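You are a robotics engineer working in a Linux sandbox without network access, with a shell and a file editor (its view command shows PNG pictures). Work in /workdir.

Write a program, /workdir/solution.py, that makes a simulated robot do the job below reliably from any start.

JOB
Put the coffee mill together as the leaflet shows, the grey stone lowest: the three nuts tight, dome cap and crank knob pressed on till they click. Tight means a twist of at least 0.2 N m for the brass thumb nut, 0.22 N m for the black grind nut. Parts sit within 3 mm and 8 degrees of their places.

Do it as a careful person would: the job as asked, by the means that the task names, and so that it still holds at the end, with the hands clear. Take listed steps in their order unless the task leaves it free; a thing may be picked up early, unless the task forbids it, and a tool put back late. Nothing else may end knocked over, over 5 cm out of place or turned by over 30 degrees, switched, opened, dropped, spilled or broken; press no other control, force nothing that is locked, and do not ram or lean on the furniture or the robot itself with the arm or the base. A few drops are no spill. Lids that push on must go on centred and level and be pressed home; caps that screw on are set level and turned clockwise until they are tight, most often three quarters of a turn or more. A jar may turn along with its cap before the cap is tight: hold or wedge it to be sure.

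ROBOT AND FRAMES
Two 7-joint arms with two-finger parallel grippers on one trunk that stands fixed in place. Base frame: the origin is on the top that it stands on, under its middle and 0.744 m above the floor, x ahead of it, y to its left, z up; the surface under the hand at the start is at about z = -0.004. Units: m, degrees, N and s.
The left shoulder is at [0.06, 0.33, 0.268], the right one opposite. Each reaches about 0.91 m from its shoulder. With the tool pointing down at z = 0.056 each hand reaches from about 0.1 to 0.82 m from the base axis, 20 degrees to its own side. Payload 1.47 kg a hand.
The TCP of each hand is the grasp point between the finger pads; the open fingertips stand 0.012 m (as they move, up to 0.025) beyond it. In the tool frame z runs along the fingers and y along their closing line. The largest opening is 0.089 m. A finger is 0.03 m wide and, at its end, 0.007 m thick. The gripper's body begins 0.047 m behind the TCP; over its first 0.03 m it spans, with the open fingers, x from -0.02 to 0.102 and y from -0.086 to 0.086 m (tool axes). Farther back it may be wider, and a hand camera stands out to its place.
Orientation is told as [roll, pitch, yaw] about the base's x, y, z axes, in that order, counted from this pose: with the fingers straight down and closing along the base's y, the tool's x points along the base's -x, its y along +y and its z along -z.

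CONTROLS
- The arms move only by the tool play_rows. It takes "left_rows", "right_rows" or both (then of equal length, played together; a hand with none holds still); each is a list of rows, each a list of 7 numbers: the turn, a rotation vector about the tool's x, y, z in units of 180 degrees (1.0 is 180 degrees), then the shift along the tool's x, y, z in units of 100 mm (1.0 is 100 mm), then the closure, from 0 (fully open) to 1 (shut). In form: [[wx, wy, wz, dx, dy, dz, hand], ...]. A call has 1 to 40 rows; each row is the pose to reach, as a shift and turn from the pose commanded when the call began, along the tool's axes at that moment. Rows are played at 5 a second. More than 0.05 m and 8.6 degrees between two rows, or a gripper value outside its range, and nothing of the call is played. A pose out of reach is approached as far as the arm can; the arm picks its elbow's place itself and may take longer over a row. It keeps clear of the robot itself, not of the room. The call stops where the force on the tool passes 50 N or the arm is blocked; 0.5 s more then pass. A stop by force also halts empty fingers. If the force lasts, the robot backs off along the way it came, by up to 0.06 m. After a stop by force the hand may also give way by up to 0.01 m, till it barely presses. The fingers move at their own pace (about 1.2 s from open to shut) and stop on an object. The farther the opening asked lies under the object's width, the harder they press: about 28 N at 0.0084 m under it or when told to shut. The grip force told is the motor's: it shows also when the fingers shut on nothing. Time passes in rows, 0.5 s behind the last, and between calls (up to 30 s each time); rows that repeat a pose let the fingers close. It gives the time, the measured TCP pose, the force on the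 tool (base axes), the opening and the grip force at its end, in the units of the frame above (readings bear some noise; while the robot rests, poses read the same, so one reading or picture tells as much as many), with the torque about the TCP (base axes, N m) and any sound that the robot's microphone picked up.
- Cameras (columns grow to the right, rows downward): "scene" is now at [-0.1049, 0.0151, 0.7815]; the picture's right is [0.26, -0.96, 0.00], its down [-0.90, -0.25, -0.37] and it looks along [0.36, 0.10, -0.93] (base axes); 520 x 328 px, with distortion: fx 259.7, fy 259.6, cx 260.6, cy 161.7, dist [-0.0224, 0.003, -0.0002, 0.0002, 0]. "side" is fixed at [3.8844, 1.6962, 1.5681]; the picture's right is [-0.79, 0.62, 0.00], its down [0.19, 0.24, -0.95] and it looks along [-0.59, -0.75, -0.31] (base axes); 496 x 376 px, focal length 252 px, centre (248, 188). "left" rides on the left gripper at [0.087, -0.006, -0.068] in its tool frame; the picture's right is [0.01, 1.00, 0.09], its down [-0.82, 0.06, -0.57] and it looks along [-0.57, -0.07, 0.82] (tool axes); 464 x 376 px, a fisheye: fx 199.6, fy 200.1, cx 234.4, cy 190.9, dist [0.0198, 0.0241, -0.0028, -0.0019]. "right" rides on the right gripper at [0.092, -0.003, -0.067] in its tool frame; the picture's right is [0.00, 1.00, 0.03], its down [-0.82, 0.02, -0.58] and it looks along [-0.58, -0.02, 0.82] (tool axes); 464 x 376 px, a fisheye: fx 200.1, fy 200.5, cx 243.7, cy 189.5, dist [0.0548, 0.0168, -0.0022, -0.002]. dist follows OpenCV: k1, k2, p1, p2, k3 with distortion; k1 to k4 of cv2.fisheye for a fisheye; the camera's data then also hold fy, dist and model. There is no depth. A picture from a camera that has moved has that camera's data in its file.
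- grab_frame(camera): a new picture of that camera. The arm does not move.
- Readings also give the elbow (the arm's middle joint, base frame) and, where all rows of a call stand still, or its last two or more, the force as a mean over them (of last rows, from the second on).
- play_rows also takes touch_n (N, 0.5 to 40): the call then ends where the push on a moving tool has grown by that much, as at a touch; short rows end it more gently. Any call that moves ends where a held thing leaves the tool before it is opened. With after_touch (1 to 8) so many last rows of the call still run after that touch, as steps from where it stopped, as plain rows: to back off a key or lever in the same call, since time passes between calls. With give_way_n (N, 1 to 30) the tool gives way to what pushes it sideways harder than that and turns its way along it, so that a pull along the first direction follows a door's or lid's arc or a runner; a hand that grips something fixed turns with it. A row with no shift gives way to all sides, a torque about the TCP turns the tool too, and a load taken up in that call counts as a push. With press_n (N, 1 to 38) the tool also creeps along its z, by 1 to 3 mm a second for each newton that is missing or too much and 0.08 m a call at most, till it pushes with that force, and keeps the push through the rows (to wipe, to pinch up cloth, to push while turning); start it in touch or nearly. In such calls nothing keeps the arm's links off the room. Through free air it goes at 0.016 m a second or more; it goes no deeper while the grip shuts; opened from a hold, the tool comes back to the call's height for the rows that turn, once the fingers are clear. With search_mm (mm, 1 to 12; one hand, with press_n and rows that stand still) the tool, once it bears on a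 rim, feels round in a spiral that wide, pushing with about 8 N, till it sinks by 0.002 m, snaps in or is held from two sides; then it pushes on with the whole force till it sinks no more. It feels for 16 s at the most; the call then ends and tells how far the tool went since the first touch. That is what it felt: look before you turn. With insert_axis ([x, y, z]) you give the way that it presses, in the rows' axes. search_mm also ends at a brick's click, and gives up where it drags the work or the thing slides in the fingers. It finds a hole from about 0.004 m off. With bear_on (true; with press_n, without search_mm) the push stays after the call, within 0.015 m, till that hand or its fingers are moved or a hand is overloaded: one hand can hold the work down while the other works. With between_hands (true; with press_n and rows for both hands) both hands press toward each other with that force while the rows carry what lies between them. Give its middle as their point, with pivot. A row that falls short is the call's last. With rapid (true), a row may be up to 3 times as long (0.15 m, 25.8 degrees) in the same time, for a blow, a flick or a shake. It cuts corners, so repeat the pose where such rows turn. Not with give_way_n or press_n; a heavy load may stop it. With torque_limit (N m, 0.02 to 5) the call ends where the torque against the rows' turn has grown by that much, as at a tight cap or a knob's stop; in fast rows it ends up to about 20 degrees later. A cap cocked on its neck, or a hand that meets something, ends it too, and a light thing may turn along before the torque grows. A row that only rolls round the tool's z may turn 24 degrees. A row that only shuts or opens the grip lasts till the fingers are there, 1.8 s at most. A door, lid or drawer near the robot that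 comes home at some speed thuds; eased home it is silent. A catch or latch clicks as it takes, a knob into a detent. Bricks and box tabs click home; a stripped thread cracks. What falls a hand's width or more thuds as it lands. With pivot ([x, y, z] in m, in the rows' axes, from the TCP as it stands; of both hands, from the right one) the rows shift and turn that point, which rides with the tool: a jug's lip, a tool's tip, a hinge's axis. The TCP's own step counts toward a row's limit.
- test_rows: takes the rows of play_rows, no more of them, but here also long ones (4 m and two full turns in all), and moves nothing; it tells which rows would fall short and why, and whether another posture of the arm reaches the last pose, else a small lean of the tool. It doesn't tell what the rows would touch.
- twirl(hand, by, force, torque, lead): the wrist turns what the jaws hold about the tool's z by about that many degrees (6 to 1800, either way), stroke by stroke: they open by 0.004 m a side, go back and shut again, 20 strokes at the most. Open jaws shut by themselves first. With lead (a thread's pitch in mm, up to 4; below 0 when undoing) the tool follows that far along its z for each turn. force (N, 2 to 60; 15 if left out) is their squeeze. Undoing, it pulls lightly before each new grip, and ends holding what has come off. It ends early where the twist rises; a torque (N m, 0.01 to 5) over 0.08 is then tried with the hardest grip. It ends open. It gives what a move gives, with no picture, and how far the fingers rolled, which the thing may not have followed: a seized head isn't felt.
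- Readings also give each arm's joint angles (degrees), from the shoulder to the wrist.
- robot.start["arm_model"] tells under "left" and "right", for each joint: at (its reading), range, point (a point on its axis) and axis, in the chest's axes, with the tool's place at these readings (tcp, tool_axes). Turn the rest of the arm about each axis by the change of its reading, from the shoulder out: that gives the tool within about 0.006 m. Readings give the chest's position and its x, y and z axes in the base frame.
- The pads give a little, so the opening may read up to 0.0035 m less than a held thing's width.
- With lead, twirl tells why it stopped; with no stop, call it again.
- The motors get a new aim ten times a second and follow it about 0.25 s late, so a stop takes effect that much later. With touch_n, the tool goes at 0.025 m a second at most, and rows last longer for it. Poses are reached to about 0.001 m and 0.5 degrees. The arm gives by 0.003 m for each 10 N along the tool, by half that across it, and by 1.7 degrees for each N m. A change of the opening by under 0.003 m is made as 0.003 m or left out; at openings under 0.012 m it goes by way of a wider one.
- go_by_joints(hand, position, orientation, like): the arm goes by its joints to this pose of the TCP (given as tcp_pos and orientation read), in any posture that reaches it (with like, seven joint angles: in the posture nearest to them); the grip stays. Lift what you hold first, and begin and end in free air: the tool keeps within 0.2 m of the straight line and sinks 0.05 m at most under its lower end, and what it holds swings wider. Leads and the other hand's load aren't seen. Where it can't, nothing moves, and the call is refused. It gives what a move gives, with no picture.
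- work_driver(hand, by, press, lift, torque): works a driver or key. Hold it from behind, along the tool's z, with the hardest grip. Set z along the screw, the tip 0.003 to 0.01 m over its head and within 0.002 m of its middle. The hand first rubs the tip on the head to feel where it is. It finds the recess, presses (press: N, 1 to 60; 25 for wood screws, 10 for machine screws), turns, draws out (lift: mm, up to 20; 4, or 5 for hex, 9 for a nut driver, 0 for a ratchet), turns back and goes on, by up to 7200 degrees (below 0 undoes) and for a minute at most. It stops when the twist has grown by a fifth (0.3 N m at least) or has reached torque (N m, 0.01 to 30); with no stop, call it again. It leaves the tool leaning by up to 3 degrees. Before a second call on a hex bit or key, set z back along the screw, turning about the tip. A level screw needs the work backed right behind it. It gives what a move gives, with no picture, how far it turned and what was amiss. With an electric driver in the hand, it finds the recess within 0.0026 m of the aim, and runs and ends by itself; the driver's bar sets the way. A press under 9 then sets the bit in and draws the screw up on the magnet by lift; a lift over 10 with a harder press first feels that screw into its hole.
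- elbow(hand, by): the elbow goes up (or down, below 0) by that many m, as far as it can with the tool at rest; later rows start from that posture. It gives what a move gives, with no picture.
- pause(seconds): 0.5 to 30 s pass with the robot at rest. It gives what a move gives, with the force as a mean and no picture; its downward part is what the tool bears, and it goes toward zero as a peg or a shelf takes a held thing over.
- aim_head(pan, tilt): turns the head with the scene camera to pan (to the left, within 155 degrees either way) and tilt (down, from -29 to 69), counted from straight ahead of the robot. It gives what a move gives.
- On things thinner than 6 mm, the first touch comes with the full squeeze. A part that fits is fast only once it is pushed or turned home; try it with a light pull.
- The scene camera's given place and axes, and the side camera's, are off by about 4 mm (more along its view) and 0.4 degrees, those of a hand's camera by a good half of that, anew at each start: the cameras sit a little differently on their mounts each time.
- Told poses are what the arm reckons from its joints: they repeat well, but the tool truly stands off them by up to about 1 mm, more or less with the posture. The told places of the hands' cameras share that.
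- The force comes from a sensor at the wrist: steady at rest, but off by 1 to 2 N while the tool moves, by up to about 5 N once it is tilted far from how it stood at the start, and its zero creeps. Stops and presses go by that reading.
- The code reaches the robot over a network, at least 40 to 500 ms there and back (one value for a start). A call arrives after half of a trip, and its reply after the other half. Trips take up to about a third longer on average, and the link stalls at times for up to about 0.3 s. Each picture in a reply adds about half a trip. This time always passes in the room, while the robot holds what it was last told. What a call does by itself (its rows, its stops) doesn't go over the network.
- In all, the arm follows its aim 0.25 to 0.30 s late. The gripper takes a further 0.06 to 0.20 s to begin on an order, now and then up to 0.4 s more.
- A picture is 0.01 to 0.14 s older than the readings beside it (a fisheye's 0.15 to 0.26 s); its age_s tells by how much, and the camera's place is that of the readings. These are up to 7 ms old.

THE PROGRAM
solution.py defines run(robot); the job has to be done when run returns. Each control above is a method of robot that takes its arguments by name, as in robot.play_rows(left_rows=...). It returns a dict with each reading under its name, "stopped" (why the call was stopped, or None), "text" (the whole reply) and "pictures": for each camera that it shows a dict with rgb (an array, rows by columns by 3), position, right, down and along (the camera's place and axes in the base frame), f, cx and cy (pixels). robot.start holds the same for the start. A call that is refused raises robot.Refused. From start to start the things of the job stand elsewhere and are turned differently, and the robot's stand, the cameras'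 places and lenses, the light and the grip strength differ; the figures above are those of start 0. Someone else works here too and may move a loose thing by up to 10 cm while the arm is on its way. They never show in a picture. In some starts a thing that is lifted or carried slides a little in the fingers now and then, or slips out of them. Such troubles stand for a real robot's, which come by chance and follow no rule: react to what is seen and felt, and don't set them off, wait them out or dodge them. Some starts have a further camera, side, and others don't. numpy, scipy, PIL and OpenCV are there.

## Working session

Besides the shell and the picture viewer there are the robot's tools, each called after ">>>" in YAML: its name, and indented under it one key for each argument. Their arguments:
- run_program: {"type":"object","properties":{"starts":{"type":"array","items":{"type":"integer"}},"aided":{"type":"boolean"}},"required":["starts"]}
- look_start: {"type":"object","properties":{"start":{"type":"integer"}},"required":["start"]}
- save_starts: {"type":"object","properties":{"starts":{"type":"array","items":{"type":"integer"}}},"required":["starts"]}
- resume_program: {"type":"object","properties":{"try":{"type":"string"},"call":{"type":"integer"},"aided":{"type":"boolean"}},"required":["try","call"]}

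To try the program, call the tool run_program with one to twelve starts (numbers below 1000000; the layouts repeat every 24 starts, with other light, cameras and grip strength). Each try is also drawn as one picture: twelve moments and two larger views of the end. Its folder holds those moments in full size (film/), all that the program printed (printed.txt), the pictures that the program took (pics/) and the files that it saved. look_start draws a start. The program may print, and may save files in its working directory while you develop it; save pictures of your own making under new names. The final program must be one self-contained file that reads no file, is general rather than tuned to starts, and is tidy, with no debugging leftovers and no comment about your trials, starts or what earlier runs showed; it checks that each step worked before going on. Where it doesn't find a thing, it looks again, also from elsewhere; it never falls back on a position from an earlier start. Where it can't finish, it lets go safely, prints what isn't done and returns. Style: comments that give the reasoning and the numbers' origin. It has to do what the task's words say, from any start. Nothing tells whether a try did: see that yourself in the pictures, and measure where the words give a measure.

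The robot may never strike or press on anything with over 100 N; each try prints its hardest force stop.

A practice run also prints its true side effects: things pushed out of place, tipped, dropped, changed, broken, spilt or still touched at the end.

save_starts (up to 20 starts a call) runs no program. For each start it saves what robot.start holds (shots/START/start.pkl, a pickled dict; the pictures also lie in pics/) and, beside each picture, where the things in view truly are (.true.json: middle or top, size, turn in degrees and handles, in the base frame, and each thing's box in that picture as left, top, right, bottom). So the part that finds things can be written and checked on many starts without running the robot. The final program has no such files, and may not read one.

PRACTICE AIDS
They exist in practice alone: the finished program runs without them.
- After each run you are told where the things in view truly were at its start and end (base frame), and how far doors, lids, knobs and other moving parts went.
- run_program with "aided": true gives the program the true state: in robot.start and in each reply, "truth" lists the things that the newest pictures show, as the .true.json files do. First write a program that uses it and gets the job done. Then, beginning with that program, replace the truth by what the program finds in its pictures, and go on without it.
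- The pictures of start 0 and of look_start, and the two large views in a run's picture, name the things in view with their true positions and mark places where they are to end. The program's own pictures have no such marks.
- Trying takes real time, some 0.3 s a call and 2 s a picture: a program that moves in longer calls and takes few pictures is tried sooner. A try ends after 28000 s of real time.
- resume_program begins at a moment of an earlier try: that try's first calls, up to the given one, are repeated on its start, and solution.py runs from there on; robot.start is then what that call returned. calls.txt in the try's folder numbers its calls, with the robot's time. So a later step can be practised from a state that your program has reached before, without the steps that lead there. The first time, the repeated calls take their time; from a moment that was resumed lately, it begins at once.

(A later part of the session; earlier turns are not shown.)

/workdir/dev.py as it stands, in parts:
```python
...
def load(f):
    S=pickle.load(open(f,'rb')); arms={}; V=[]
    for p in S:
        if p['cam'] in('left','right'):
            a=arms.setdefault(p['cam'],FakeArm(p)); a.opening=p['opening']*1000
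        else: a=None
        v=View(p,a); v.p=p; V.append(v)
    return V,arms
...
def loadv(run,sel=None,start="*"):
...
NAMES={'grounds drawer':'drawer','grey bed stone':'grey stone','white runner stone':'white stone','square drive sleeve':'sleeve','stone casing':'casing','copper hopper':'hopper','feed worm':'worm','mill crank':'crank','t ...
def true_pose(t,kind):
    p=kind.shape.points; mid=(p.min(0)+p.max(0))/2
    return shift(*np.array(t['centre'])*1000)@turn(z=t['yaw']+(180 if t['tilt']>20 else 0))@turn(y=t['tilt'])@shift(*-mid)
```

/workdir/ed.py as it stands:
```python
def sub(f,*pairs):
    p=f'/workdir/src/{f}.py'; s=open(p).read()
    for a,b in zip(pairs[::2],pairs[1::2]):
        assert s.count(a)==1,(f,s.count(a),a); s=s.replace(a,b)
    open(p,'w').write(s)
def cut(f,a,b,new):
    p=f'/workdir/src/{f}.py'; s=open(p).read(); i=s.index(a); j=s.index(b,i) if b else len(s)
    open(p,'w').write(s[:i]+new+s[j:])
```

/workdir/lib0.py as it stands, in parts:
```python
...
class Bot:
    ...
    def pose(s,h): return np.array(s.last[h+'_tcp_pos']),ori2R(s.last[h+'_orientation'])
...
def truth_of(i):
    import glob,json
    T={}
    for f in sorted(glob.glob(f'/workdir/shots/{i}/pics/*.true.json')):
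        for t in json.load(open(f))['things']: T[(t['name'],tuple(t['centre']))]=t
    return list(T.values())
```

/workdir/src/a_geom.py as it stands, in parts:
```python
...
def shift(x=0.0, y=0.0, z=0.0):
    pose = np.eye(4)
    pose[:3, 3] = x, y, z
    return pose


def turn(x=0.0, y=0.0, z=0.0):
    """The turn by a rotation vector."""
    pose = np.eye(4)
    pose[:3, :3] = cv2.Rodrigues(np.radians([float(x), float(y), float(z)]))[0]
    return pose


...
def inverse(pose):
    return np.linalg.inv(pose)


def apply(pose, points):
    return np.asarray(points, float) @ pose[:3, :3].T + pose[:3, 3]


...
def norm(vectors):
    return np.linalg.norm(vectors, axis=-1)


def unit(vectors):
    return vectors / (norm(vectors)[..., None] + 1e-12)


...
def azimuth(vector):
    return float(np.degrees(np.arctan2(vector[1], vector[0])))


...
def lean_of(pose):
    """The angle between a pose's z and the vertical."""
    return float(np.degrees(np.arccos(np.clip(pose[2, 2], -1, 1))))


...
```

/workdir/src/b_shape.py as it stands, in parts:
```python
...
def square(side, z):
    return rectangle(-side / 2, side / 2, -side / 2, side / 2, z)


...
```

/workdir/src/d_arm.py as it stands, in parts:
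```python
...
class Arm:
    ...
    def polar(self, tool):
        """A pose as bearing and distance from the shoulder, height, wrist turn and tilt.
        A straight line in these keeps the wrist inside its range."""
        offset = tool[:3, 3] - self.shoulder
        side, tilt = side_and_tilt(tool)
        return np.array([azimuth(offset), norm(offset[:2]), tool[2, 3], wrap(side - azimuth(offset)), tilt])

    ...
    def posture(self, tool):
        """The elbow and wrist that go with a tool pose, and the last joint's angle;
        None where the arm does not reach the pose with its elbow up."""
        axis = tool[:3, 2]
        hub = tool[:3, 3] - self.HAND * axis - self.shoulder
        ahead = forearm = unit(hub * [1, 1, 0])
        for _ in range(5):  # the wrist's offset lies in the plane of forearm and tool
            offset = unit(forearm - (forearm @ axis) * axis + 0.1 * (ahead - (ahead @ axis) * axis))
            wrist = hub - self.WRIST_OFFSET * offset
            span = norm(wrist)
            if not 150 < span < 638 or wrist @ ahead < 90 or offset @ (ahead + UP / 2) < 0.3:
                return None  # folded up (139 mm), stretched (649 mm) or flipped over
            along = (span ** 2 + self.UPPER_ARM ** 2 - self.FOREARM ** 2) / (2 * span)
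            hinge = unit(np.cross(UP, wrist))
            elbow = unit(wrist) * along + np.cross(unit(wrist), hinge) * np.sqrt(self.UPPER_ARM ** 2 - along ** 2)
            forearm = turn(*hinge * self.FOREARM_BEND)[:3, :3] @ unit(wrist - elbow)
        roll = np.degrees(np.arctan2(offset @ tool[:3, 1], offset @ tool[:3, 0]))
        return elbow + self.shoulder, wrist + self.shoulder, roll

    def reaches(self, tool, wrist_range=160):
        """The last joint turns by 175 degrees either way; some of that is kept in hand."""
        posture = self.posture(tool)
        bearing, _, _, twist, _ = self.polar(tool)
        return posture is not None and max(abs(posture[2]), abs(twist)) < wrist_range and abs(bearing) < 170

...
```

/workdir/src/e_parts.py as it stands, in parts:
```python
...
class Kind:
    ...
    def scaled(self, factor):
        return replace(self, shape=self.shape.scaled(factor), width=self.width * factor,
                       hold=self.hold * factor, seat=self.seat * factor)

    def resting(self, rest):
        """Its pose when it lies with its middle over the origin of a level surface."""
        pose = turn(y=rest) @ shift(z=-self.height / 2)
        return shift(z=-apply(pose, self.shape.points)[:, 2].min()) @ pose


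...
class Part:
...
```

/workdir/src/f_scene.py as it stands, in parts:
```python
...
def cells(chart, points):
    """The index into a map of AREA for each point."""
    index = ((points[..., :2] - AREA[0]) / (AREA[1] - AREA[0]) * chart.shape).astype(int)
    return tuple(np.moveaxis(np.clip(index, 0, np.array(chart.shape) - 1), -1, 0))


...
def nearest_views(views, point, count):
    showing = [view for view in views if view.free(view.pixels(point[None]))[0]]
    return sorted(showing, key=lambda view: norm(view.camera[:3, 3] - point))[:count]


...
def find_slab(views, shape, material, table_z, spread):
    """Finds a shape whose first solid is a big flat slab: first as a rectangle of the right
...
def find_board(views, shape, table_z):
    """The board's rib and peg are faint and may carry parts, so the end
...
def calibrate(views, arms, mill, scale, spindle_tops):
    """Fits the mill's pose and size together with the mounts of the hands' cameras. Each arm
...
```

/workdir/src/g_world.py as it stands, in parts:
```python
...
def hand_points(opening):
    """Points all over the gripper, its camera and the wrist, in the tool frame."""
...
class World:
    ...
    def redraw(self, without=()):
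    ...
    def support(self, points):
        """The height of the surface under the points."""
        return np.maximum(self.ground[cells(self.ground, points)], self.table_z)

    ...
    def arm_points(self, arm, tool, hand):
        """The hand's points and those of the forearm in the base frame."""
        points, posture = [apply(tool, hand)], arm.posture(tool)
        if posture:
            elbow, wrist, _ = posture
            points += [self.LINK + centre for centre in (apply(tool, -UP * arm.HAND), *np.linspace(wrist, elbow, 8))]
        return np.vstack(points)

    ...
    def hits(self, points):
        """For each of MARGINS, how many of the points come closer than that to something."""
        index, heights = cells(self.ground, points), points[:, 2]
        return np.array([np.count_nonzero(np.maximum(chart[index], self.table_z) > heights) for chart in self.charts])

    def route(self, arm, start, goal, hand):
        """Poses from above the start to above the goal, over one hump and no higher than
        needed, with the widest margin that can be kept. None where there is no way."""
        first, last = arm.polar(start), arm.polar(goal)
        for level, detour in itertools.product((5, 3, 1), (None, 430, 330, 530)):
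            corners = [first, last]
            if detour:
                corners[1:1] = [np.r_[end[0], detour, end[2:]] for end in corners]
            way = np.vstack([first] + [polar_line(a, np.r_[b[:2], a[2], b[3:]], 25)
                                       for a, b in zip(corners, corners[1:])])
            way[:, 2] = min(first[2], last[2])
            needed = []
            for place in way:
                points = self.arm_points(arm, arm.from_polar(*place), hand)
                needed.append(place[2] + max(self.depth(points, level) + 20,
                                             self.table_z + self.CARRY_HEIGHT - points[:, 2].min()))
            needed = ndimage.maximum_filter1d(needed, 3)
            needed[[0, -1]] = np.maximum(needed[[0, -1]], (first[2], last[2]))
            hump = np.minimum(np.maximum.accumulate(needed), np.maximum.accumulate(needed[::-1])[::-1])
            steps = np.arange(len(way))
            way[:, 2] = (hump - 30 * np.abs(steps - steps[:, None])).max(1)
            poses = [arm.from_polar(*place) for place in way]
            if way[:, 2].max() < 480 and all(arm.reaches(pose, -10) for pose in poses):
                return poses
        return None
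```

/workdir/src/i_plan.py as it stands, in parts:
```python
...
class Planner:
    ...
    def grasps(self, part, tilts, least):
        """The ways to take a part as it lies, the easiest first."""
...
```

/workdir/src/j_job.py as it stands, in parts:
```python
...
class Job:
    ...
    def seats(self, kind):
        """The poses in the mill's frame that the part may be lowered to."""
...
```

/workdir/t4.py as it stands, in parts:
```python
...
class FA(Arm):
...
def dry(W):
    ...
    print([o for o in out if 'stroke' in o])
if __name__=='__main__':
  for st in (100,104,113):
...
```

```bash
cd /workdir && cat src/j_job.py
```

```text
from i_plan import *  # DEV

# ----------------------------------------------------------------------------
# The job
# ----------------------------------------------------------------------------


class Moved(Trouble):
    """A part is not where the plan took it to be."""


class Job:
    TIGHT = 0.32  # N m: the 0.2 and 0.22 asked for, and half as much again
    LEAST_TIGHT = 0.25  # N m: still enough where the fingers slip on the nut before that

    def __init__(self, robot):
        self.robot = robot
        self.arms = [Arm(robot, name) for name in ('left', 'right')]
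        self.world = self.planner = None
        self.active = None  # the arm that is not parked
        self.load = None  # the part in its fingers, and the tool's pose in the part's frame

    # Getting about

    def swing(self, arm, *place):
        """Goes straight in polar terms. Only for heights above the leaflet, which is the tallest thing."""
        arm.move([arm.from_polar(*step) for step in polar_line(arm.polar(arm.aim), np.array(place, float), 40)])

    def park(self):
        arm, self.active = self.active, None
        if arm:
            place = 70 * arm.outward, 420, 420, 0, 0
            if self.world:
                self.travel(arm, arm.from_polar(*place), hand_points(round(arm.opening)))
            else:
                self.swing(arm, *place)

    def use(self, arm):
        """Only one arm is over the table at a time."""
        if arm is not self.active:
            self.park()
            self.active = arm

    def approachable(self, arm, tool, hand):
        way = self.world.route(arm, arm.aim, tool, hand)
        if way:
            self.use(arm)
        return bool(way) and arm.allows(way + [tool])

    def travel(self, arm, goal, hand):
        way = self.world.route(arm, arm.aim, goal, hand)
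        if way is None:
            raise Trouble('there is no clear way')
        for leg in (way[:1], way[1:], [goal]):  # separate calls, so that no corner is cut
            if not np.allclose(leg[-1], arm.aim, atol=0.01):
                arm.move(arm.line(leg[0]) + leg[1:])

    def go(self, arm, goal, opening):
        """Takes the empty hand to the goal, with the fingers that far open."""
        self.use(arm)
        hand = np.r_[hand_points(round(arm.opening)), hand_points(round(opening))]
        arm.grip(opening, wait=False)
        self.travel(arm, goal, hand)
        if abs(arm.opening - opening) > 3:
            arm.grip(opening)
        arm.true_up()

    def easiest(self, choices, opening, least=10):
        """Of (arm, tool pose) choices, those that the empty hand can go to, the easiest first."""
        costs = [(self.planner.strain(arm, tool, opening, opening, least) + 2 * (arm is not self.active)
                  + norm(rotation_vector(inverse(arm.aim) @ tool)) / 150, (arm, tool)) for arm, tool in choices]
        for cost, (arm, tool) in sorted(costs, key=first_item):
            if cost < np.inf and self.approachable(arm, tool, hand_points(round(opening))):
                yield arm, tool

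    def reach_for(self, point, opening, above, arms=None):
        """Brings an upright hand over the point; returns the arm and the pose with the fingertips on the point."""
        self.planner.redraw(())
        tools = [tool_pose(point + UP * (fingertip(opening) + above), side) for side in range(0, 360, 30)]
        for arm, tool in self.easiest(itertools.product(arms or self.arms, tools), opening, 6):
            self.go(arm, tool, opening)
            return arm, shift(z=-above) @ tool
        raise Trouble('it is out of reach')

    # Looking

    def get_ready(self):
        for arm in self.arms:
            arm.play(arm.line(shift(z=max(0, 400 - arm.aim[2, 3])) @ arm.aim))
        for arm in sorted(self.arms, key=lambda arm: -arm.aim[1, 3] * arm.outward):
            self.use(arm)
            bearing = max(arm.polar(arm.aim)[0] * arm.outward, -10)
            if not any(arm.unfold(arm.from_polar((bearing + more) * arm.outward, 400, 420, 0, 0)) for more in (0, 25, 50)):
                raise Trouble('an arm cannot raise its elbow')
        self.park()

    def survey(self, steps=(0,)):
        """Pictures of the whole table, from two arcs about each shoulder, over the top of the leaflet."""
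        views = []
        for arm in self.arms:
            self.park()
            self.use(arm)
            arm.grip(FULL_OPENING, wait=False)
            for bearing, distance in [(b, 500) for b in (42, 14, -14, -42)] + [(b, 250) for b in (-65, -20, 30, 85)]:
                for step in steps:
                    self.swing(arm, bearing * arm.outward, distance + step, 340, 0, -25)
                    views.append(arm.look())
        return views

    def look_at(self, point, height, count):
        """Pictures of a point from different sides, the hand about that high above it."""
        self.planner.redraw(())
        choices = [(arm, tool_pose(point, side, tilt) @ shift(z=-height - more)) for arm in self.arms
                   for side in range(0, 360, 30) for tilt, more in ((0, 0), (-25, 70))]
        views = []
        for _ in range(count):
            for arm, tool in self.easiest(choices, FULL_OPENING):
                self.go(arm, tool, FULL_OPENING)
                views.append(arm.look())
                choices = [choice for choice in choices if choice[1][:3, 1] @ tool[:3, 1] < 0.1]
                break
        return views

    def measure_mill(self, survey):
        """Calibrates each hand's camera on the mill, from all round it and by touching the spindle."""
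        world, spindle_tops = self.world, {}
        views = [view for arm in self.arms
                 for view in nearest_views([view for view in survey if view.arm is arm], world.mill[:3, 3], 3)]
        tip = apply(world.mill, UP * SPINDLE_TOP * world.scale)
        for arm in reversed(self.arms):
            bearing = azimuth(tip - arm.shoulder)
            for twist, tilt in ((-135, 0), (-45, -30), (45, 0), (135, -30), (135, 20), (-45, 20)):
                choices = [(arm, tool_pose(tip + UP * 35, bearing + twist + more, tilt)) for more in (0, -20, 20)]
                for _, tool in self.easiest(choices, FULL_OPENING):
                    self.go(arm, tool, FULL_OPENING)
                    views.append(arm.look())
                    break
            try:
                _, tool = self.reach_for(tip, 0, 20, [arm])
            except Trouble:
                continue  # this arm will not work at the mill
            if arm.feel(shift(z=-15) @ tool, 3, 3) > 0.5:
                spindle_tops[arm] = arm.tool[2, 3] - fingertip(0)
            arm.rise(25)
        world.scale = calibrate(views, self.arms, world.mill, world.scale, spindle_tops)
        world.mill = between(*(arm.mill for arm in self.arms), 0.5)

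    def take_stock(self):
        L.tag = 'survey'  # DEV
        if restore(self, Planner): return  # DEV
        self.get_ready()
        for steps in ((0, 40), (60, 100)):
            pairs = self.survey(steps)
            support, mill, scale = find_slab(pairs[::2], BODY, 'dark', -4.0, (15, 15, 4, 5, 0.04))
            if support > 0.3:
                break
        else:
            raise Trouble('the mill was not found')
        world = self.world = World(pairs, mill, scale)
        self.planner, views = Planner(world, self.arms, self.approachable), pairs[::2]
        L.tag = 'calibrate'  # DEV
        self.measure_mill(views)
        world.board = find_board(views, BOARD.scaled(world.scale), world.table_z)
        world.loose = [Part(kind.scaled(world.scale)) for kind in KINDS]
        world.redraw()
        # Big parts first, and plain ones before doubtful ones: each one found rules out its place.
        by_size = sorted(world.loose, key=lambda part: -np.prod(np.ptp(part.kind.shape.points, axis=0)[:2]))
        for part in by_size:
            score, pose = search(views, world, part.kind)
            part.pose = pose if score > PLAIN_MATCH else None
            log_part('seen', Part(part.kind, pose), score)  # DEV
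        for part in by_size:
            if part.pose is None:
                self.confirm(part, views)
        log_state(self)  # DEV

    def confirm(self, part, views, near=None):
        """Finds the part in the pictures and makes sure of it from close by."""
        L.tag = 'confirm ' + part.kind.name  # DEV
        wrong = []
        while part.pose is None and len(wrong) < 3:
            score, pose = search(views, self.world, part.kind, near, wrong)
            log_part('guess', Part(part.kind, pose), score)  # DEV
            if score < WEAK_MATCH * 0.7:
                break
            wrong.append(Part(part.kind, pose))
            part.pose = pose
            self.recognise(part, self.look_at(part.middle, 100, 2))
        return part.pose is not None

    def recognise(self, part, views, rests=None):
        """Updates the part's pose from close pictures, or forgets it if the part is not there."""
        score, pose = max((locate(views, self.world, part.kind, part.middle, rest)
                           for rest in rests or part.kind.rests), key=first_item)
        log_part('close', Part(part.kind, pose), score)  # DEV
        part.pose = pose if score > WEAK_MATCH else None

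    def find(self, part):
        """Looks for a part where it was last, and then all over the table."""
        L.tag = 'find ' + part.kind.name  # DEV
        if part.last_seen is not None:
            spot = np.r_[part.last_seen[:2], self.world.table_z]
            if self.confirm(part, self.look_at(spot, 230, 3), spot):
                return
        views = self.survey((np.random.default_rng(int(self.arms[0].reply['clock'])).uniform(0, 80),))
        self.world.redraw()
        if not self.confirm(part, views):
            raise Trouble('it was not found')

    # Taking parts and setting them down

    def pick(self, part, grasp):
        """Takes the part up; returns the tool's pose in the part's frame."""
        arm, kind, planned = grasp.arm, part.kind, part.pose
        L.tag = 'pick ' + kind.name  # DEV
        self.world.redraw()
        self.go(arm, shift(z=HOVER) @ planned @ grasp.hold, grasp.opening)
        part.last_seen = part.middle
        views = [arm.look()]
        self.recognise(part, views, [round(lean_of(planned))])
        if part.pose is None:
            raise Moved('it is no longer there')
        # Of the turns that look alike, take the one that the plan was made for.
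        turned = azimuth(part.pose[:3, 1]) - azimuth(planned[:3, 1])
        error = wrap(turned, 360 if 45 < lean_of(planned) < 135 else kind.period or 1e-6)
        part.pose = part.pose @ turn(*(error - turned) * part.pose[2, :3])
        if norm(part.middle - part.last_seen) > 5 or abs(error) > 8:
            raise Moved('it lies otherwise')
        tool = part.pose @ grasp.hold
        arm.move(arm.line(shift(z=HOVER - 5) @ tool))
        if arm.feel(tool, 5) > 3:
            raise Trouble('the hand met something on its way down')
        views.append(arm.look())
        part.pose = refine(views, kind, part.pose, 1.0)
        log_part('final', part, match(views[1:], kind.shape, part.pose)[0])  # DEV
        if match(views[1:], kind.shape, part.pose)[0] < WEAK_MATCH / 2:
            raise Moved('it is not between the fingers')
        arm.grip(0)
        held = inverse(arm.tool) @ part.pose
        if len(kind.sides) <= 4 and kind.name != 'crank' or 45 < lean_of(planned) < 135:
            held[:3, :3] = grasp.hold[:3, :3].T  # flat faces are squared up by the fingers
        held[1, 3] = 0  # and every part is centred
        self.load = part, inverse(held)
        part.pose = None
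        self.check_load(arm)
        log_held(self, arm, 'gripped')  # DEV
        arm.rise(30, 10)
        return inverse(held)

    def check_load(self, arm):
        part, _ = self.load
        if not -5 < arm.opening - part.kind.width < 3:  # the pads give by up to 3.5 mm
            raise Trouble('it is not held')

    def carry(self, arm, pose):
        """Takes the held part to the pose; returns the hold as it is on arrival."""
        part, hold = self.load
        self.world.redraw()
        self.travel(arm, pose @ hold, laden_hand(part.kind, hold))
        arm.true_up()
        self.check_load(arm)
        self.load = part, hold_seen(arm.look(), part.kind, hold)
        log_held(self, arm, 'arrived', hold)  # DEV
        return self.load[1]

    def let_go(self, arm, pose):
        part, self.load = self.load[0], None
        arm.grip(max(arm.opening, part.kind.width) + 10)
        part.pose, part.last_seen = pose, arm.tool[:3, 3]

    def set_down(self, arm, pose):
        L.tag = 'set ' + self.load[0].kind.name  # DEV
        hold = self.carry(arm, shift(z=30) @ pose)
        arm.move(arm.line(shift(z=25) @ pose @ hold))
        arm.feel(shift(z=-8) @ pose @ hold, 3, 4)
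        self.let_go(arm, pose)
        arm.rise(HOVER, 15)

    def free_hand(self):
        """After trouble: sets down what is held, if that can be done, and draws the hand back."""
        arm = self.active
        if arm is None:
            return
        if self.load and arm.opening > 5:
            part, hold = self.load
            try:
                self.check_load(arm)
                arm.feel(shift(z=HOVER) @ arm.aim, 12)
                self.planner.redraw(())
                pose = self.planner.resting_place(Part(part.kind, arm.tool @ inverse(hold)), arm, hold)
                if pose is not None:
                    return self.set_down(arm, pose)
            except Trouble:
                pass
            if self.load and arm.opening > 5:
                arm.feel(shift(z=self.world.table_z - arm.aim[2, 3]) @ arm.aim)
        if self.load:
            self.let_go(arm, None)
        elif arm.closure == 1 and arm.opening > 5:
            arm.grip(arm.opening + 10)
        arm.play(arm.line(shift(z=HOVER) @ arm.aim, 15))

    # Mounting

    def seats(self, kind):
        """The poses in the mill's frame that the part may be lowered to."""
        scale = self.world.scale
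        if kind.name == 'drawer':
            places = [shift(0, (FRONT + DRAWER_HALF - DRAWER_OUT) * scale, kind.seat + 1)]
        elif kind.name == 'thumb nut':
            taken = [apply(inverse(self.world.mill), part.middle)[0] for part in self.world.mounted]
            places = [shift(x * scale, 0, kind.seat) for x in (STUD_X, -STUD_X) if all(x * other < 900 for other in taken)]
        elif kind.name == 'knob':
            places = [turn(z=self.crank_turn()) @ shift(CRANK_PIN * scale, 0, kind.seat)]
        else:
            places = [shift(z=kind.seat)]
        start = 0 if kind.period else -azimuth((self.world.mill @ places[0])[:3, 0])
        return [place @ turn(z=start + yaw) for place in places for yaw in range(0, 360, kind.period or 15)]

    def thread_on(self, arm, seat):
        """Lowers the held part over its spindle, stud or pin, and lets go of it."""
        part, _ = self.load
        kind = part.kind
        L.tag = 'put ' + kind.name  # DEV
        clear = self.world.support(seat[:3, 3]) - seat[2, 3] + 6
        hold = self.carry(arm, shift(z=clear + 8) @ seat)
        tool = shift(z=kind.short) @ seat @ hold
        arm.move(arm.line(shift(z=clear) @ seat @ hold))
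        # The holes leave 0.6 mm all round, about as much as the cameras are off.
        # So where the part comes to bear too early, the hand feels round for the hole.
        for spiral in (3, 3, 5, 7, None):
            arm.feel(shift(z=tool[2, 3] - 3 - arm.aim[2, 3]) @ arm.aim)
            self.check_load(arm)
            if arm.tool[2, 3] - tool[2, 3] > 3.5 and spiral:
                arm.play([arm.aim] * 3, press_n=6, search_mm=spiral, insert_axis=(-arm.aim[2, :3]).tolist())
            log('gap', kind.name, spiral, (arm.tool - tool)[:3, 3])  # DEV
            if arm.tool[2, 3] - tool[2, 3] <= 3.5:
                break
        else:
            raise Trouble('it does not go down to its seat')
        log_held(self, arm, 'seated')  # DEV
        self.let_go(arm, self.world.mill @ inverse(arm.mill) @ seat)

    def slide_drawer(self, arm, entry):
        part, _ = self.load
        L.tag = 'put drawer'  # DEV
        scale, inward = self.world.scale, entry[:3, 1]
        hold = self.carry(arm, shift(z=25) @ entry)
        arm.move(arm.line(shift(z=15) @ entry @ hold))
        arm.feel(shift(z=-6) @ entry @ hold, 3, 3)
        start = shift(z=1) @ arm.aim
        arm.move([shift(z=4) @ start, start])  # a single millimetre might be left out
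        if arm.feel(shift(*inward * (DRAWER_OUT - DRAWER_IN) * scale) @ start, 8) > 15:
            arm.move(arm.line(start, 10))
            raise Trouble('it does not go into its slot')
        home = shift(*inward * DRAWER_OUT * scale - UP) @ entry
        self.let_go(arm, self.world.mill @ inverse(arm.mill) @ home)
        arm.move(arm.line(shift(*-inward * 4) @ start))

    def shut_drawer(self, part):
        """Pushes on its knob with the edge of the shut fingers."""
        arm, scale = self.active, self.world.scale
        knob = apply(arm.mill, np.array([0, FRONT + DRAWER_HALF - DRAWER_KNOB, PLATE + 12]) * scale)
        tool = tool_pose(knob, azimuth(-arm.mill[:3, 1])) @ shift(15, 0, -fingertip(0))
        arm.move(arm.line(tool @ shift(DRAWER_IN + 20)))
        arm.grip(0)
        short = arm.feel(tool @ shift(-12), 10, 4) - 12
        log('drawer short', short)  # DEV
        if short > 1.5:
            short = arm.feel(tool @ shift(-12), 35, 2) - 12
        arm.move(arm.line(arm.aim @ shift(25)))
        if short > 2.5:
            raise Trouble('it does not shut')

    def turning_room(self, part):
        """The arm with the longest free stroke about a nut: (arm, tool at its start, degrees)."""
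        self.planner.redraw([part])
        width, strokes = part.kind.width, []
        for arm in self.arms:
            point = apply(arm.mill @ inverse(self.world.mill) @ part.pose, UP * (3 + fingertip(width)))
            tools = [tool_pose(point, azimuth(point - arm.shoulder) + twist) for twist in range(150, -151, -10)]
            for free, run in itertools.groupby(tools, lambda tool: self.planner.strain(
                    arm, tool, width, width + 10) < np.inf):
                run = list(run)[1:-1]
                if free and len(run) > 3:
                    strokes.append((arm, run[0], 10 * (len(run) - 1)))
        for arm, tool, stroke in sorted(strokes, key=lambda found: -found[2] - 50 * (found[0] is self.active)):
            while stroke >= 30 and self.approachable(arm, tool, hand_points(round(width + 10))):
                if self.approachable(arm, tool @ turn(z=stroke), hand_points(round(width + 10))):
                    return arm, tool, stroke
                stroke -= 30
        raise Trouble('there is no room to turn it')

    def screw_down(self, part):
        """Runs a nut down its thread of 1 mm pitch, stroke by stroke, and pulls it tight."""
        kind = part.kind
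        L.tag = 'screw ' + kind.name  # DEV
        arm, seated, stroke = self.turning_room(part)
        self.go(arm, shift(z=30) @ seated, kind.width + 10)
        start = shift(z=kind.short) @ seated
        if arm.feel(start, 5) > 2:
            raise Trouble('the fingers do not get round it')
        angles = np.linspace(0, stroke, int(np.ceil(stroke / 20)) + 1)
        for _ in range(int(12 * 360 / stroke)):  # over twice the turns that the thread takes
            slack = arm.twist
            arm.grip(0)
            if not -5 < arm.opening - kind.width < 3:
                raise Trouble('it is not on its thread')
            sink = min(1 / 360, (start[2, 3] - seated[2, 3]) / stroke)
            if arm.play([start @ turn(z=angle) @ shift(z=sink * angle) for angle in angles[1:]], torque_limit=0.15):
                left = stroke - rotation_vector(inverse(start) @ arm.aim @ turn(z=10))[2] % 360 + 10
                if self.pull_tight(arm, slack, left + 10):
                    return arm.grip(kind.width + 10)
            arm.grip(kind.width + 10)
            start = start @ shift(z=sink * stroke)
            turned = rotation_vector(inverse(start) @ arm.aim @ turn(z=10))[2] % 360 - 10
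            arm.move([start @ turn(z=angle) for angle in np.linspace(turned, 0, int(turned / 20) + 2)[1:]])
        raise Trouble('it does not get tight')

    def pull_tight(self, arm, slack, room):
        """After a stop the arm springs back, so the last of the turn is made in small steps."""
        twists = []
        while len(twists) < min(room, 75) / 3 and max(twists, default=0) < self.TIGHT:
            arm.play([arm.aim @ turn(z=3)])
            twists.append(arm.twist - slack)
        log('twists', np.array(twists))  # DEV
        return max(twists, default=0) >= (self.LEAST_TIGHT if len(twists) >= 15 else self.TIGHT)

    def press_home(self, part):
        """A part slides in the fingers before it clicks, so the shut fingertips push on its top."""
        L.tag = 'press ' + part.kind.name  # DEV
        top = apply(self.active.mill @ inverse(self.world.mill) @ part.pose, UP * part.kind.height)
        arm, tool = self.reach_for(top, 0, 15)
        arm.feel(shift(z=-5) @ tool, 4, 3)
        first_touch = arm.tool[2, 3]
        for force in (12, 18, 24, 30, 38):
            arm.feel(shift(z=-22) @ tool, force, 1.5)
            clicked = 'snap' in str(arm.reply.get('heard'))
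            log('press', force, first_touch - tool[2, 3], arm.tool[2, 3] - tool[2, 3], arm.reply.get('heard'))  # DEV
            if clicked:
                return
        raise Trouble('it does not click')

    def crank_turn(self):
        """How far the mounted crank is turned from its place."""
        L.tag = 'crank'  # DEV
        crank = next(part for part in self.world.mounted if part.kind.name == 'crank')
        views = self.look_at(apply(crank.pose, [50, 0, 10]), 90, 2)
        if not views:
            raise Trouble('the crank cannot be seen')

        def posed(view, angle):
            return view.arm.mill @ turn(z=angle) @ shift(z=crank.kind.seat)

        rough = max(range(-60, 61), key=lambda angle: sum(
            outline_support([view], crank.kind.shape, posed(view, angle)) for view in views))
        (fine,), _ = fit(lambda q: [(view, crank.kind.shape, inverse(view.camera) @ posed(view, rough + q[0]), ())
                                    for view in views], [1.0], (2, 1.5, 1.5))
        crank.pose = self.world.mill @ turn(z=rough + fine) @ shift(z=crank.kind.seat)
        log_part('crank', crank, rough + fine)  # DEV
        return rough + fine

    def carry_out(self, plan):
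        log('PLAN', plan.part.kind.name, plan.grasp.arm.name, 'mount' if plan.mounts else plan.goal[:2, 3], round(plan.grasp.cost, 1), plan.grasp.arm.polar(plan.part.pose @ plan.grasp.hold), plan.grasp.arm.polar(self.world.mill @ plan.goal @ plan.grasp.hold))  # DEV
        arm = plan.grasp.arm
        self.pick(plan.part, plan.grasp)
        if not plan.mounts:
            return self.set_down(arm, self.world.mill @ plan.goal)
        (self.slide_drawer if plan.part.kind.name == 'drawer' else self.thread_on)(arm, arm.mill @ plan.goal)
        self.world.loose.remove(plan.part)
        self.world.mounted.append(plan.part)

    def persist(self, step, done, tries):
        """Repeats a step until it is done; gives up after so many troubles."""
        for _ in range(4 * tries):
            try:
                step()
                if done():
                    return
            except (Trouble, self.robot.Refused) as trouble:
                log('TROUBLE', L.tag, repr(trouble))  # DEV
                self.free_hand()
                tries -= 0.5 if isinstance(trouble, Moved) else 1
                if tries <= 0:
                    raise
        raise Trouble('it gets no nearer to its place')

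    def mount(self, part):
        seats = self.seats(part.kind)

        def advance():
            for lost in self.world.loose:
                if lost.pose is None and (lost is part or lost.last_seen is not None):
                    self.find(lost)
            plan = self.planner.next_move(part, seats)
            if plan is None:
                raise Trouble('no hand can bring it to its place')
            self.carry_out(plan)

        self.persist(advance, lambda: part in self.world.mounted, 6)
        fasten = {'drawer': self.shut_drawer, 'thumb nut': self.screw_down, 'grind nut': self.screw_down,
                  'cap': self.press_home, 'knob': self.press_home}.get(part.kind.name)
        if fasten:
            self.persist(lambda: fasten(part), lambda: True, 3)
        self.active.rise(40, 15)
        log_state(self)  # DEV


def run(robot):
    robot = Counting(robot)  # DEV
    job, to_do = Job(robot), [kind.name for kind in KINDS]
    try:
        job.take_stock()
        for part in list(job.world.loose):
            job.mount(part)
            to_do.remove(part.kind.name)
    except (Trouble, robot.Refused) as trouble:
        print(f'Stopped at the {to_do[0]}: {trouble}. Not done: {", ".join(to_do)}.')
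    job.park()
    log_end(job)  # DEV
```

```bash
cd /workdir && python - <<'E'
from ed import *
sub('g_world',"arm.reaches(pose, -10)","arm.reaches(pose, 170)")
sub('f_scene',"""    index = ((points[..., :2] - AREA[0]) / (AREA[1] - AREA[0]) * chart.shape).astype(int)
    return tuple(np.moveaxis(np.clip(index, 0, np.array(chart.shape) - 1), -1, 0))
""","""    cell = (AREA[1, 0] - AREA[0, 0]) / len(chart)
    return tuple(((points[..., k] - AREA[0, k]) / cell).clip(0, chart.shape[k] - 1).astype(int) for k in (0, 1))
""")
sub('a_geom',"    return np.linalg.norm(vectors, axis=-1)","    return np.sqrt(np.square(vectors).sum(-1))")
sub('d_arm',"""            hinge = unit(np.cross(UP, wrist))
            elbow = unit(wrist) * along + np.cross(unit(wrist), hinge) * np.sqrt(self.UPPER_ARM ** 2 - along ** 2)
            forearm = turn(*hinge * self.FOREARM_BEND)[:3, :3] @ unit(wrist - elbow)
""","""            outward = wrist / span
            upward = unit(UP - outward * outward[2])
            elbow = outward * along + upward * np.sqrt(self.UPPER_ARM ** 2 - along ** 2)
            dip = np.arctan2(elbow @ upward, span - along) + np.radians(self.FOREARM_BEND)
            forearm = outward * np.cos(dip) - upward * np.sin(dip)
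""")
E
time timeout 500 python t4.py 2>&1 | tail -20
```

```text
slab [0.35 0.64 0.2  0.14 0.06 0.12]
calibrate [ 0.26 -0.45  0.   -0.06  0.  ] [-0.25  0.87  5.56  0.16  0.16  0.26  0.35  0.11  0.    0.03  0.03 -0.05] [ 3.14 -1.36  2.99 -0.07  0.02 -0.46 -0.35 -0.11  0.   -0.03 -0.07  0.05] [0.45 0.51 5.   0.08 0.   0.38 0.38 0.19 0.06 0.04 0.02 0.45 0.5  0.6  0.06 0.05 0.08]
slab [0.7  0.71 0.33 0.42 0.44 0.35]
board 0.7078424984704039 [np.float32(49.117085), np.float32(5.868188)]
crank>T r c1 t-0, drawer>T l c0 t0, drawer r c2, grey s l c0, sleeve l c0, white  l c0, casing r c1, hopper l c0, thumb  l c1, thumb nut NONE 1s, worm NONE 10s, crank l c1, washer l c4, spacer l c1, grind >T r c2 t25, grind  l c1, cap r c2, knob NONE 1s, ['stroke r130', 'stroke r130', 'stroke l280']
slab [0.69 0.32 0.07 0.07 0.31 0.23]
calibrate [ 0.33 -0.15  0.    0.05  0.  ] [-0.29 -0.22  2.14 -0.05 -0.28  0.12  0.82 -0.15  0.   -0.08 -0.1  -0.03] [-1.93 -1.75  2.34 -0.42  0.33 -0.08 -0.81  0.15  0.    0.15  0.09  0.03] [0.46 0.45 5.   0.08 0.   0.34 0.28 0.15 0.04 0.03 0.02 0.45 0.45 0.6  0.05 0.04 0.08]
slab [0.71 0.69 0.33 0.39 0.23 0.23]
board 0.7081378854421839 [np.float32(4.721608), np.float32(63.616405)]
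drawer r c1, grey s l c1, sleeve r c0, white  r c3, casing r c1, hopper NONE 41s, thumb >T r c3 t15, thumb  l c1, thumb  l c3, worm r c1, crank l c2, washer r c5, spacer l c2, grind  r c1, cap r c1, knob NONE 0s, ['stroke l130', 'stroke l130', 'stroke l280']
slab [0.28 0.57 0.14 0.1  0.06 0.09]
calibrate [-1.77 -5.16  0.    0.22 -0.01] [-3.33  3.8   2.21 -0.15 -0.04 -0.14 -0.28  0.44  0.    0.27  0.08  0.05] [-2.97  1.    7.66  0.08 -0.08 -0.15  0.26 -0.52  0.   -0.06  0.19 -0.05] [0.46 0.49 5.   0.08 0.   0.3  0.35 0.13 0.05 0.03 0.02 0.46 0.48 0.6  0.06 0.04 0.08]
slab [0.69 0.68 0.32 0.4  0.13 0.17]
board 0.6879763561481755 [np.float32(4.4907537), np.float32(32.33126)]
thumb >T r c15 t-25, drawer>T l c1 t15, drawer r c1, grey s l c1, sleeve r c0, white  l c1, casing l c0, hopper NONE 11s, thumb  l c1, thumb  r c0, worm NONE 12s, crank l c1, washer l c5, spacer l c1, grind  l c1, cap l c1, knob>T l c2 t25, knob r c0, ['stroke l130', 'stroke l110', 'stroke l280']
real	1m47.275s
user	1m47.187s
sys	0m0.581s
```

```bash
cd /workdir && python - <<'E'
s=open('t4.py').read()
i=s.index("if __name__")
new=s[:i]+'''def build(st):
    V,arms=loadv(23,start=st); A_=list(arms.values())
    q,M,s=find_slab(V[::2],BODY,'dark',-4,(15,15,4,5,.04))
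    s=calibrate(nearest_views(V[::2],M[:3,3],8),A_,M,s,{a:{100:-8,104:-6,113:-7.5}[st]+192*s for a in A_})
    W=World(V,A_[0].mill,s); W.board=find_board(V[::2],BOARD.scaled(s),W.table_z)
    W.charts=W.ground=W.fixed=None; pickle.dump(W,open(f'w{st}.pkl','wb'))
def world(st):
    W=pickle.load(open(f'w{st}.pkl','rb')); s=W.scale
    W.loose=[Part(k.scaled(s)) for k in KINDS]; W.mounted=[]; W.redraw()
    T=[t for t in lib0.truth_of(st%24) if t['name'] in NAMES]
    for p in W.loose:
        t=[t for t in T if NAMES[t['name']]==p.kind.name][0]; T.remove(t); c=Part(p.kind,true_pose(t,p.kind)).middle
        p.pose=shift(*c[:2],W.support(c) if p.kind.name!='sleeve' else W.table_z+8)@turn(z=t['yaw']+180*(t['tilt']>20))@p.kind.resting(t['tilt'])
    return W
def upto(W,name):
    arms=[FA('left'),FA('right')]; J=Job.__new__(Job); J.world=W; J.crank_turn=lambda:0
    P=J.planner=Planner(W,arms,lambda a,t,h:W.route(a,a.aim,t,h) is not None); J.approachable=P.approachable; J.arms=arms; J.active=None
    for part in list(W.loose):
        if part.kind.name==name: P.redraw([part]); return J,P,part
        part.pose=W.mill@J.seats(part.kind)[0]; W.loose.remove(part); W.mounted.append(part)
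if __name__=='__main__':
    import sys,os
    for st in map(int,sys.argv[1:]):
        if not os.path.exists(f'w{st}.pkl'): build(st)
        else: dry(world(st))
'''
open('t4.py','w').write(new)
E
timeout 300 python t4.py 100 104 113 >/dev/null; cat > t5.py <<'E'
from t4 import *
for st,name in ((104,'hopper'),(113,'worm')):
    W=world(st); J,P,part=upto(W,name); seats=J.seats(part.kind); print(st,name,W.scale)
    G=P.grasps(part,part.kind.tilts,6); print(len(G))
    for g in G[:4]:
        for s in seats[:2]:
            tool=W.mill@s@g.hold; w=part.kind.width
            hand=np.r_[hand_points(round(w+10)),hand_points(round(w))]
            pts=W.arm_points(g.arm,tool,hand); bad=W.charts[1][cells(W.ground,pts)]>pts[:,2]
            print(g.arm.name,g.arm.reaches(tool),W.hits(pts),apply(inverse(tool),pts[bad])[:3].round(1).tolist(),(W.charts[1][cells(W.ground,pts)]-pts[:,2])[bad][:3])
for st,name in ((104,'knob'),(100,'knob'),(100,'thumb nut')):
    W=world(st); J,P,part=upto(W,name)
    if name=='thumb nut': part=[p for p in W.loose if p.kind.name==name and lean_of(p.pose)>5][0]; P.redraw([part])
    print(st,name,part.middle,azimuth(part.pose[:3,2]),[a.polar(shift(*part.middle))[:2] for a in J.arms])
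    for least in (6,2):
        G=P.grasps(part,P.SHIFT_TILTS,least); print([(g.arm.name[0],g.arm.polar(part.pose@g.hold)[3:].round().tolist()) for g in G])
E
timeout 300 python t5.py
```

```text
104 hopper 1.0371079315609004
12
right True [  2   2   6  12  28 127] [[0.1, 0.7, -46.0], [0.1, 0.7, -46.0]] [2.25 2.25]
right True [  2   2   6  10  28 130] [[0.1, 0.7, -46.0], [0.1, 0.7, -46.0]] [2.25 2.25]
right False [  2   2   6  10  28 134] [[0.1, 0.7, -46.0], [0.1, 0.7, -46.0]] [2.25 2.25]
right True [  2   2   6  10  28 130] [[0.1, 0.7, -46.0], [0.1, 0.7, -46.0]] [2.25 2.25]
right True [  2   2   6  10  28 130] [[0.1, 0.7, -46.0], [0.1, 0.7, -46.0]] [2.25 2.25]
right True [  2   2   6  12  28 127] [[0.1, 0.7, -46.0], [0.1, 0.7, -46.0]] [2.25 2.25]
right True [  2   2   6  10  28 130] [[0.1, 0.7, -46.0], [0.1, 0.7, -46.0]] [2.25 2.25]
right False [  2   2   6  10  28 134] [[0.1, 0.7, -46.0], [0.1, 0.7, -46.0]] [2.25 2.25]
113 worm 1.04463316216854
42
left True [ 36  36  53 110 337 705] [[11.3, 11.0, 25.1], [3.8, 11.0, 25.1], [-3.7, 11.0, 25.1]] [0. 0. 0.]
left True [ 36  36  53 117 337 702] [[11.2, 11.0, 25.1], [3.7, 11.0, 25.1], [-3.8, 11.0, 25.1]] [0. 0. 0.]
left True [ 36  36  55 127 329 715] [[11.2, 11.0, 25.1], [3.8, 11.0, 25.1], [-3.7, 11.0, 25.1]] [0. 0. 0.]
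left False [ 36  36  54 121 334 720] [[11.3, 11.0, 25.1], [3.8, 11.0, 25.1], [-3.7, 11.0, 25.1]] [0. 0. 0.]
left True [ 36  37  46 111 335 695] [[11.2, 11.0, 25.1], [3.8, 11.0, 25.1], [-3.8, 11.0, 25.1]] [0. 0. 0.]
left True [ 36  37  50 100 348 704] [[11.2, 11.0, 25.1], [3.8, 11.0, 25.1], [-3.8, 11.0, 25.1]] [ 0.    0.   21.94]
left True [ 36  37  47  94 321 707] [[11.2, 11.0, 25.1], [3.8, 11.0, 25.1], [-3.7, 11.0, 25.1]] [0. 0. 0.]
left True [ 36  37  51  94 328 711] [[11.3, 11.0, 25.1], [3.8, 11.0, 25.1], [-3.8, 11.0, 25.1]] [0. 0. 0.]
104 knob [873.   -11.     6.61] -165.00000000000003 [array([-22.75, 881.62]), array([ 21.42, 873.34])]
[]
[]
100 knob [458.   137.     3.69] 81.0 [array([-25.87, 442.33]), array([ 49.56, 613.59])]
[('l', [106.0, 15.0]), ('l', [106.0, 15.0]), ('r', [31.0, 15.0]), ('l', [107.0, 0.0]), ('l', [-74.0, -15.0]), ('r', [-149.0, -15.0]), ('r', [31.0, 15.0]), ('l', [-73.0, 0.0]), ('r', [-149.0, 0.0]), ('r', [31.0, 0.0]), ('l', [-74.0, -15.0]), ('r', [-149.0, -15.0])]
[('l', [106.0, 15.0]), ('l', [106.0, 15.0]), ('r', [31.0, 15.0]), ('l', [107.0, 0.0]), ('l', [-74.0, -15.0]), ('r', [-149.0, -15.0]), ('r', [31.0, 15.0]), ('l', [-73.0, 0.0]), ('r', [-149.0, 0.0]), ('r', [31.0, 0.0]), ('l', [-74.0, -15.0]), ('r', [-149.0, -15.0]), ('l', [107.0, 0.0]), ('l', [-73.0, 0.0]), ('r', [-149.0, 0.0]), ('r', [31.0, 0.0]), ('l', [108.0, -15.0]), ('l', [108.0, -15.0]), ('r', [32.0, -15.0]), ('l', [-72.0, 15.0]), ('r', [-148.0, 15.0]), ('r', [32.0, -15.0])]
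100 thumb nut [226.   124.     3.69] -95.0 [array([-51.14, 264.56]), array([ 69.92, 483.4 ])]
[('r', [15.0, -0.0]), ('l', [136.0, -0.0]), ('l', [-44.0, 0.0]), ('r', [15.0, -15.0]), ('l', [137.0, -15.0]), ('l', [-43.0, 15.0]), ('r', [15.0, 15.0]), ('r', [15.0, -0.0]), ('l', [136.0, -0.0]), ('r', [15.0, -15.0]), ('l', [137.0, -15.0]), ('l', [-44.0, 0.0]), ('r', [15.0, 15.0]), ('l', [-43.0, 15.0])]
[('r', [15.0, -0.0]), ('l', [136.0, -0.0]), ('l', [-44.0, 0.0]), ('r', [15.0, -15.0]), ('l', [137.0, -15.0]), ('l', [-43.0, 15.0]), ('r', [15.0, 15.0]), ('r', [15.0, -0.0]), ('l', [136.0, -0.0]), ('r', [15.0, -15.0]), ('l', [137.0, -15.0]), ('l', [-44.0, 0.0]), ('r', [15.0, 15.0]), ('l', [-43.0, 15.0])]
```

```bash
cd /workdir && grep -n -i hopper ex_full13.py ex.py | head; python - <<'E'
import lib0,numpy as np
from dev import NAMES
for i in range(24):
    o=[]
    for t in lib0.truth_of(i):
        if t['name'] in NAMES:
            c=np.array(t['centre'])*1000; d=[np.hypot(c[0]-60,c[1]-y) for y in (330,-330)]
            if min(d)>660 or (min(d)<235 and max(d)>660) or min(d)<150: o.append(f"{NAMES[t['name']]} {c[:2].round()} {d[0]:.0f}/{d[1]:.0f} y{t['yaw']}")
    if o: print(i,o)
E
```

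```text
ex_full13.py:33:    H,k=pick(a,'hopper',shift(548,433,-4.2)@turn(z=-83),90,0,28,rel=True)
0 ['white stone [150. 463.] 161/798 y-73.0', 'washer [256. 373.] 201/730 y87.0', 'cap [ 90. 219.] 115/550 y165.0']
1 ['casing [251. 365.] 194/721 y-24.0', 'thumb nut [ 66. 193.] 137/523 y170.0']
2 ['grey stone [284. 393.] 233/757 y10.0', 'white stone [188. 327.] 128/669 y119.0']
3 ['crank [238. 313.] 179/667 y34.0', 'thumb nut [ 137. -217.] 552/137 y-122.0']
4 ['worm [235. 358.] 177/710 y-148.0', 'crank [170. 248.] 137/588 y-173.0']
5 ['white stone [ 38. 184.] 148/514 y49.0']
7 ['casing [ 80. 443.] 115/773 y-40.0', 'worm [146. 544.] 231/878 y129.0']
8 ['white stone [  79. -236.] 566/96 y-150.0', 'knob [873. -11.] 882/873 y15.0']
9 ['drawer [286. 344.] 226/711 y-108.0', 'crank [ 183. -277.] 619/134 y-68.0']
10 ['drawer [ 55. 207.] 123/537 y36.0', 'casing [230. 380.] 177/730 y-144.0']
11 ['drawer [188. 326.] 128/668 y83.0']
12 ['crank [755. 471.] 709/1060 y84.0']
14 ['grey stone [273. 419.] 231/779 y-116.0', 'white stone [180. 515.] 221/853 y131.0']
15 ['casing [125. 221.] 127/555 y147.0', 'crank [196. 358.] 139/701 y-132.0']
17 ['hopper [735. 201.] 687/859 y116.0']
18 ['crank [129. 438.] 128/771 y-173.0']
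19 ['grey stone [136. 525.] 209/858 y101.0', 'white stone [160. 313.] 101/651 y-100.0']
20 ['crank [238. 360.] 181/713 y50.0']
21 ['crank [288. 348.] 229/715 y-5.0', 'thumb nut [135. 212.] 140/547 y40.0']
22 ['white stone [129. 487.] 171/820 y-35.0', 'worm [178. 416.] 146/755 y90.0', 'thumb nut [ 289. -320.] 689/229 y79.0']
```

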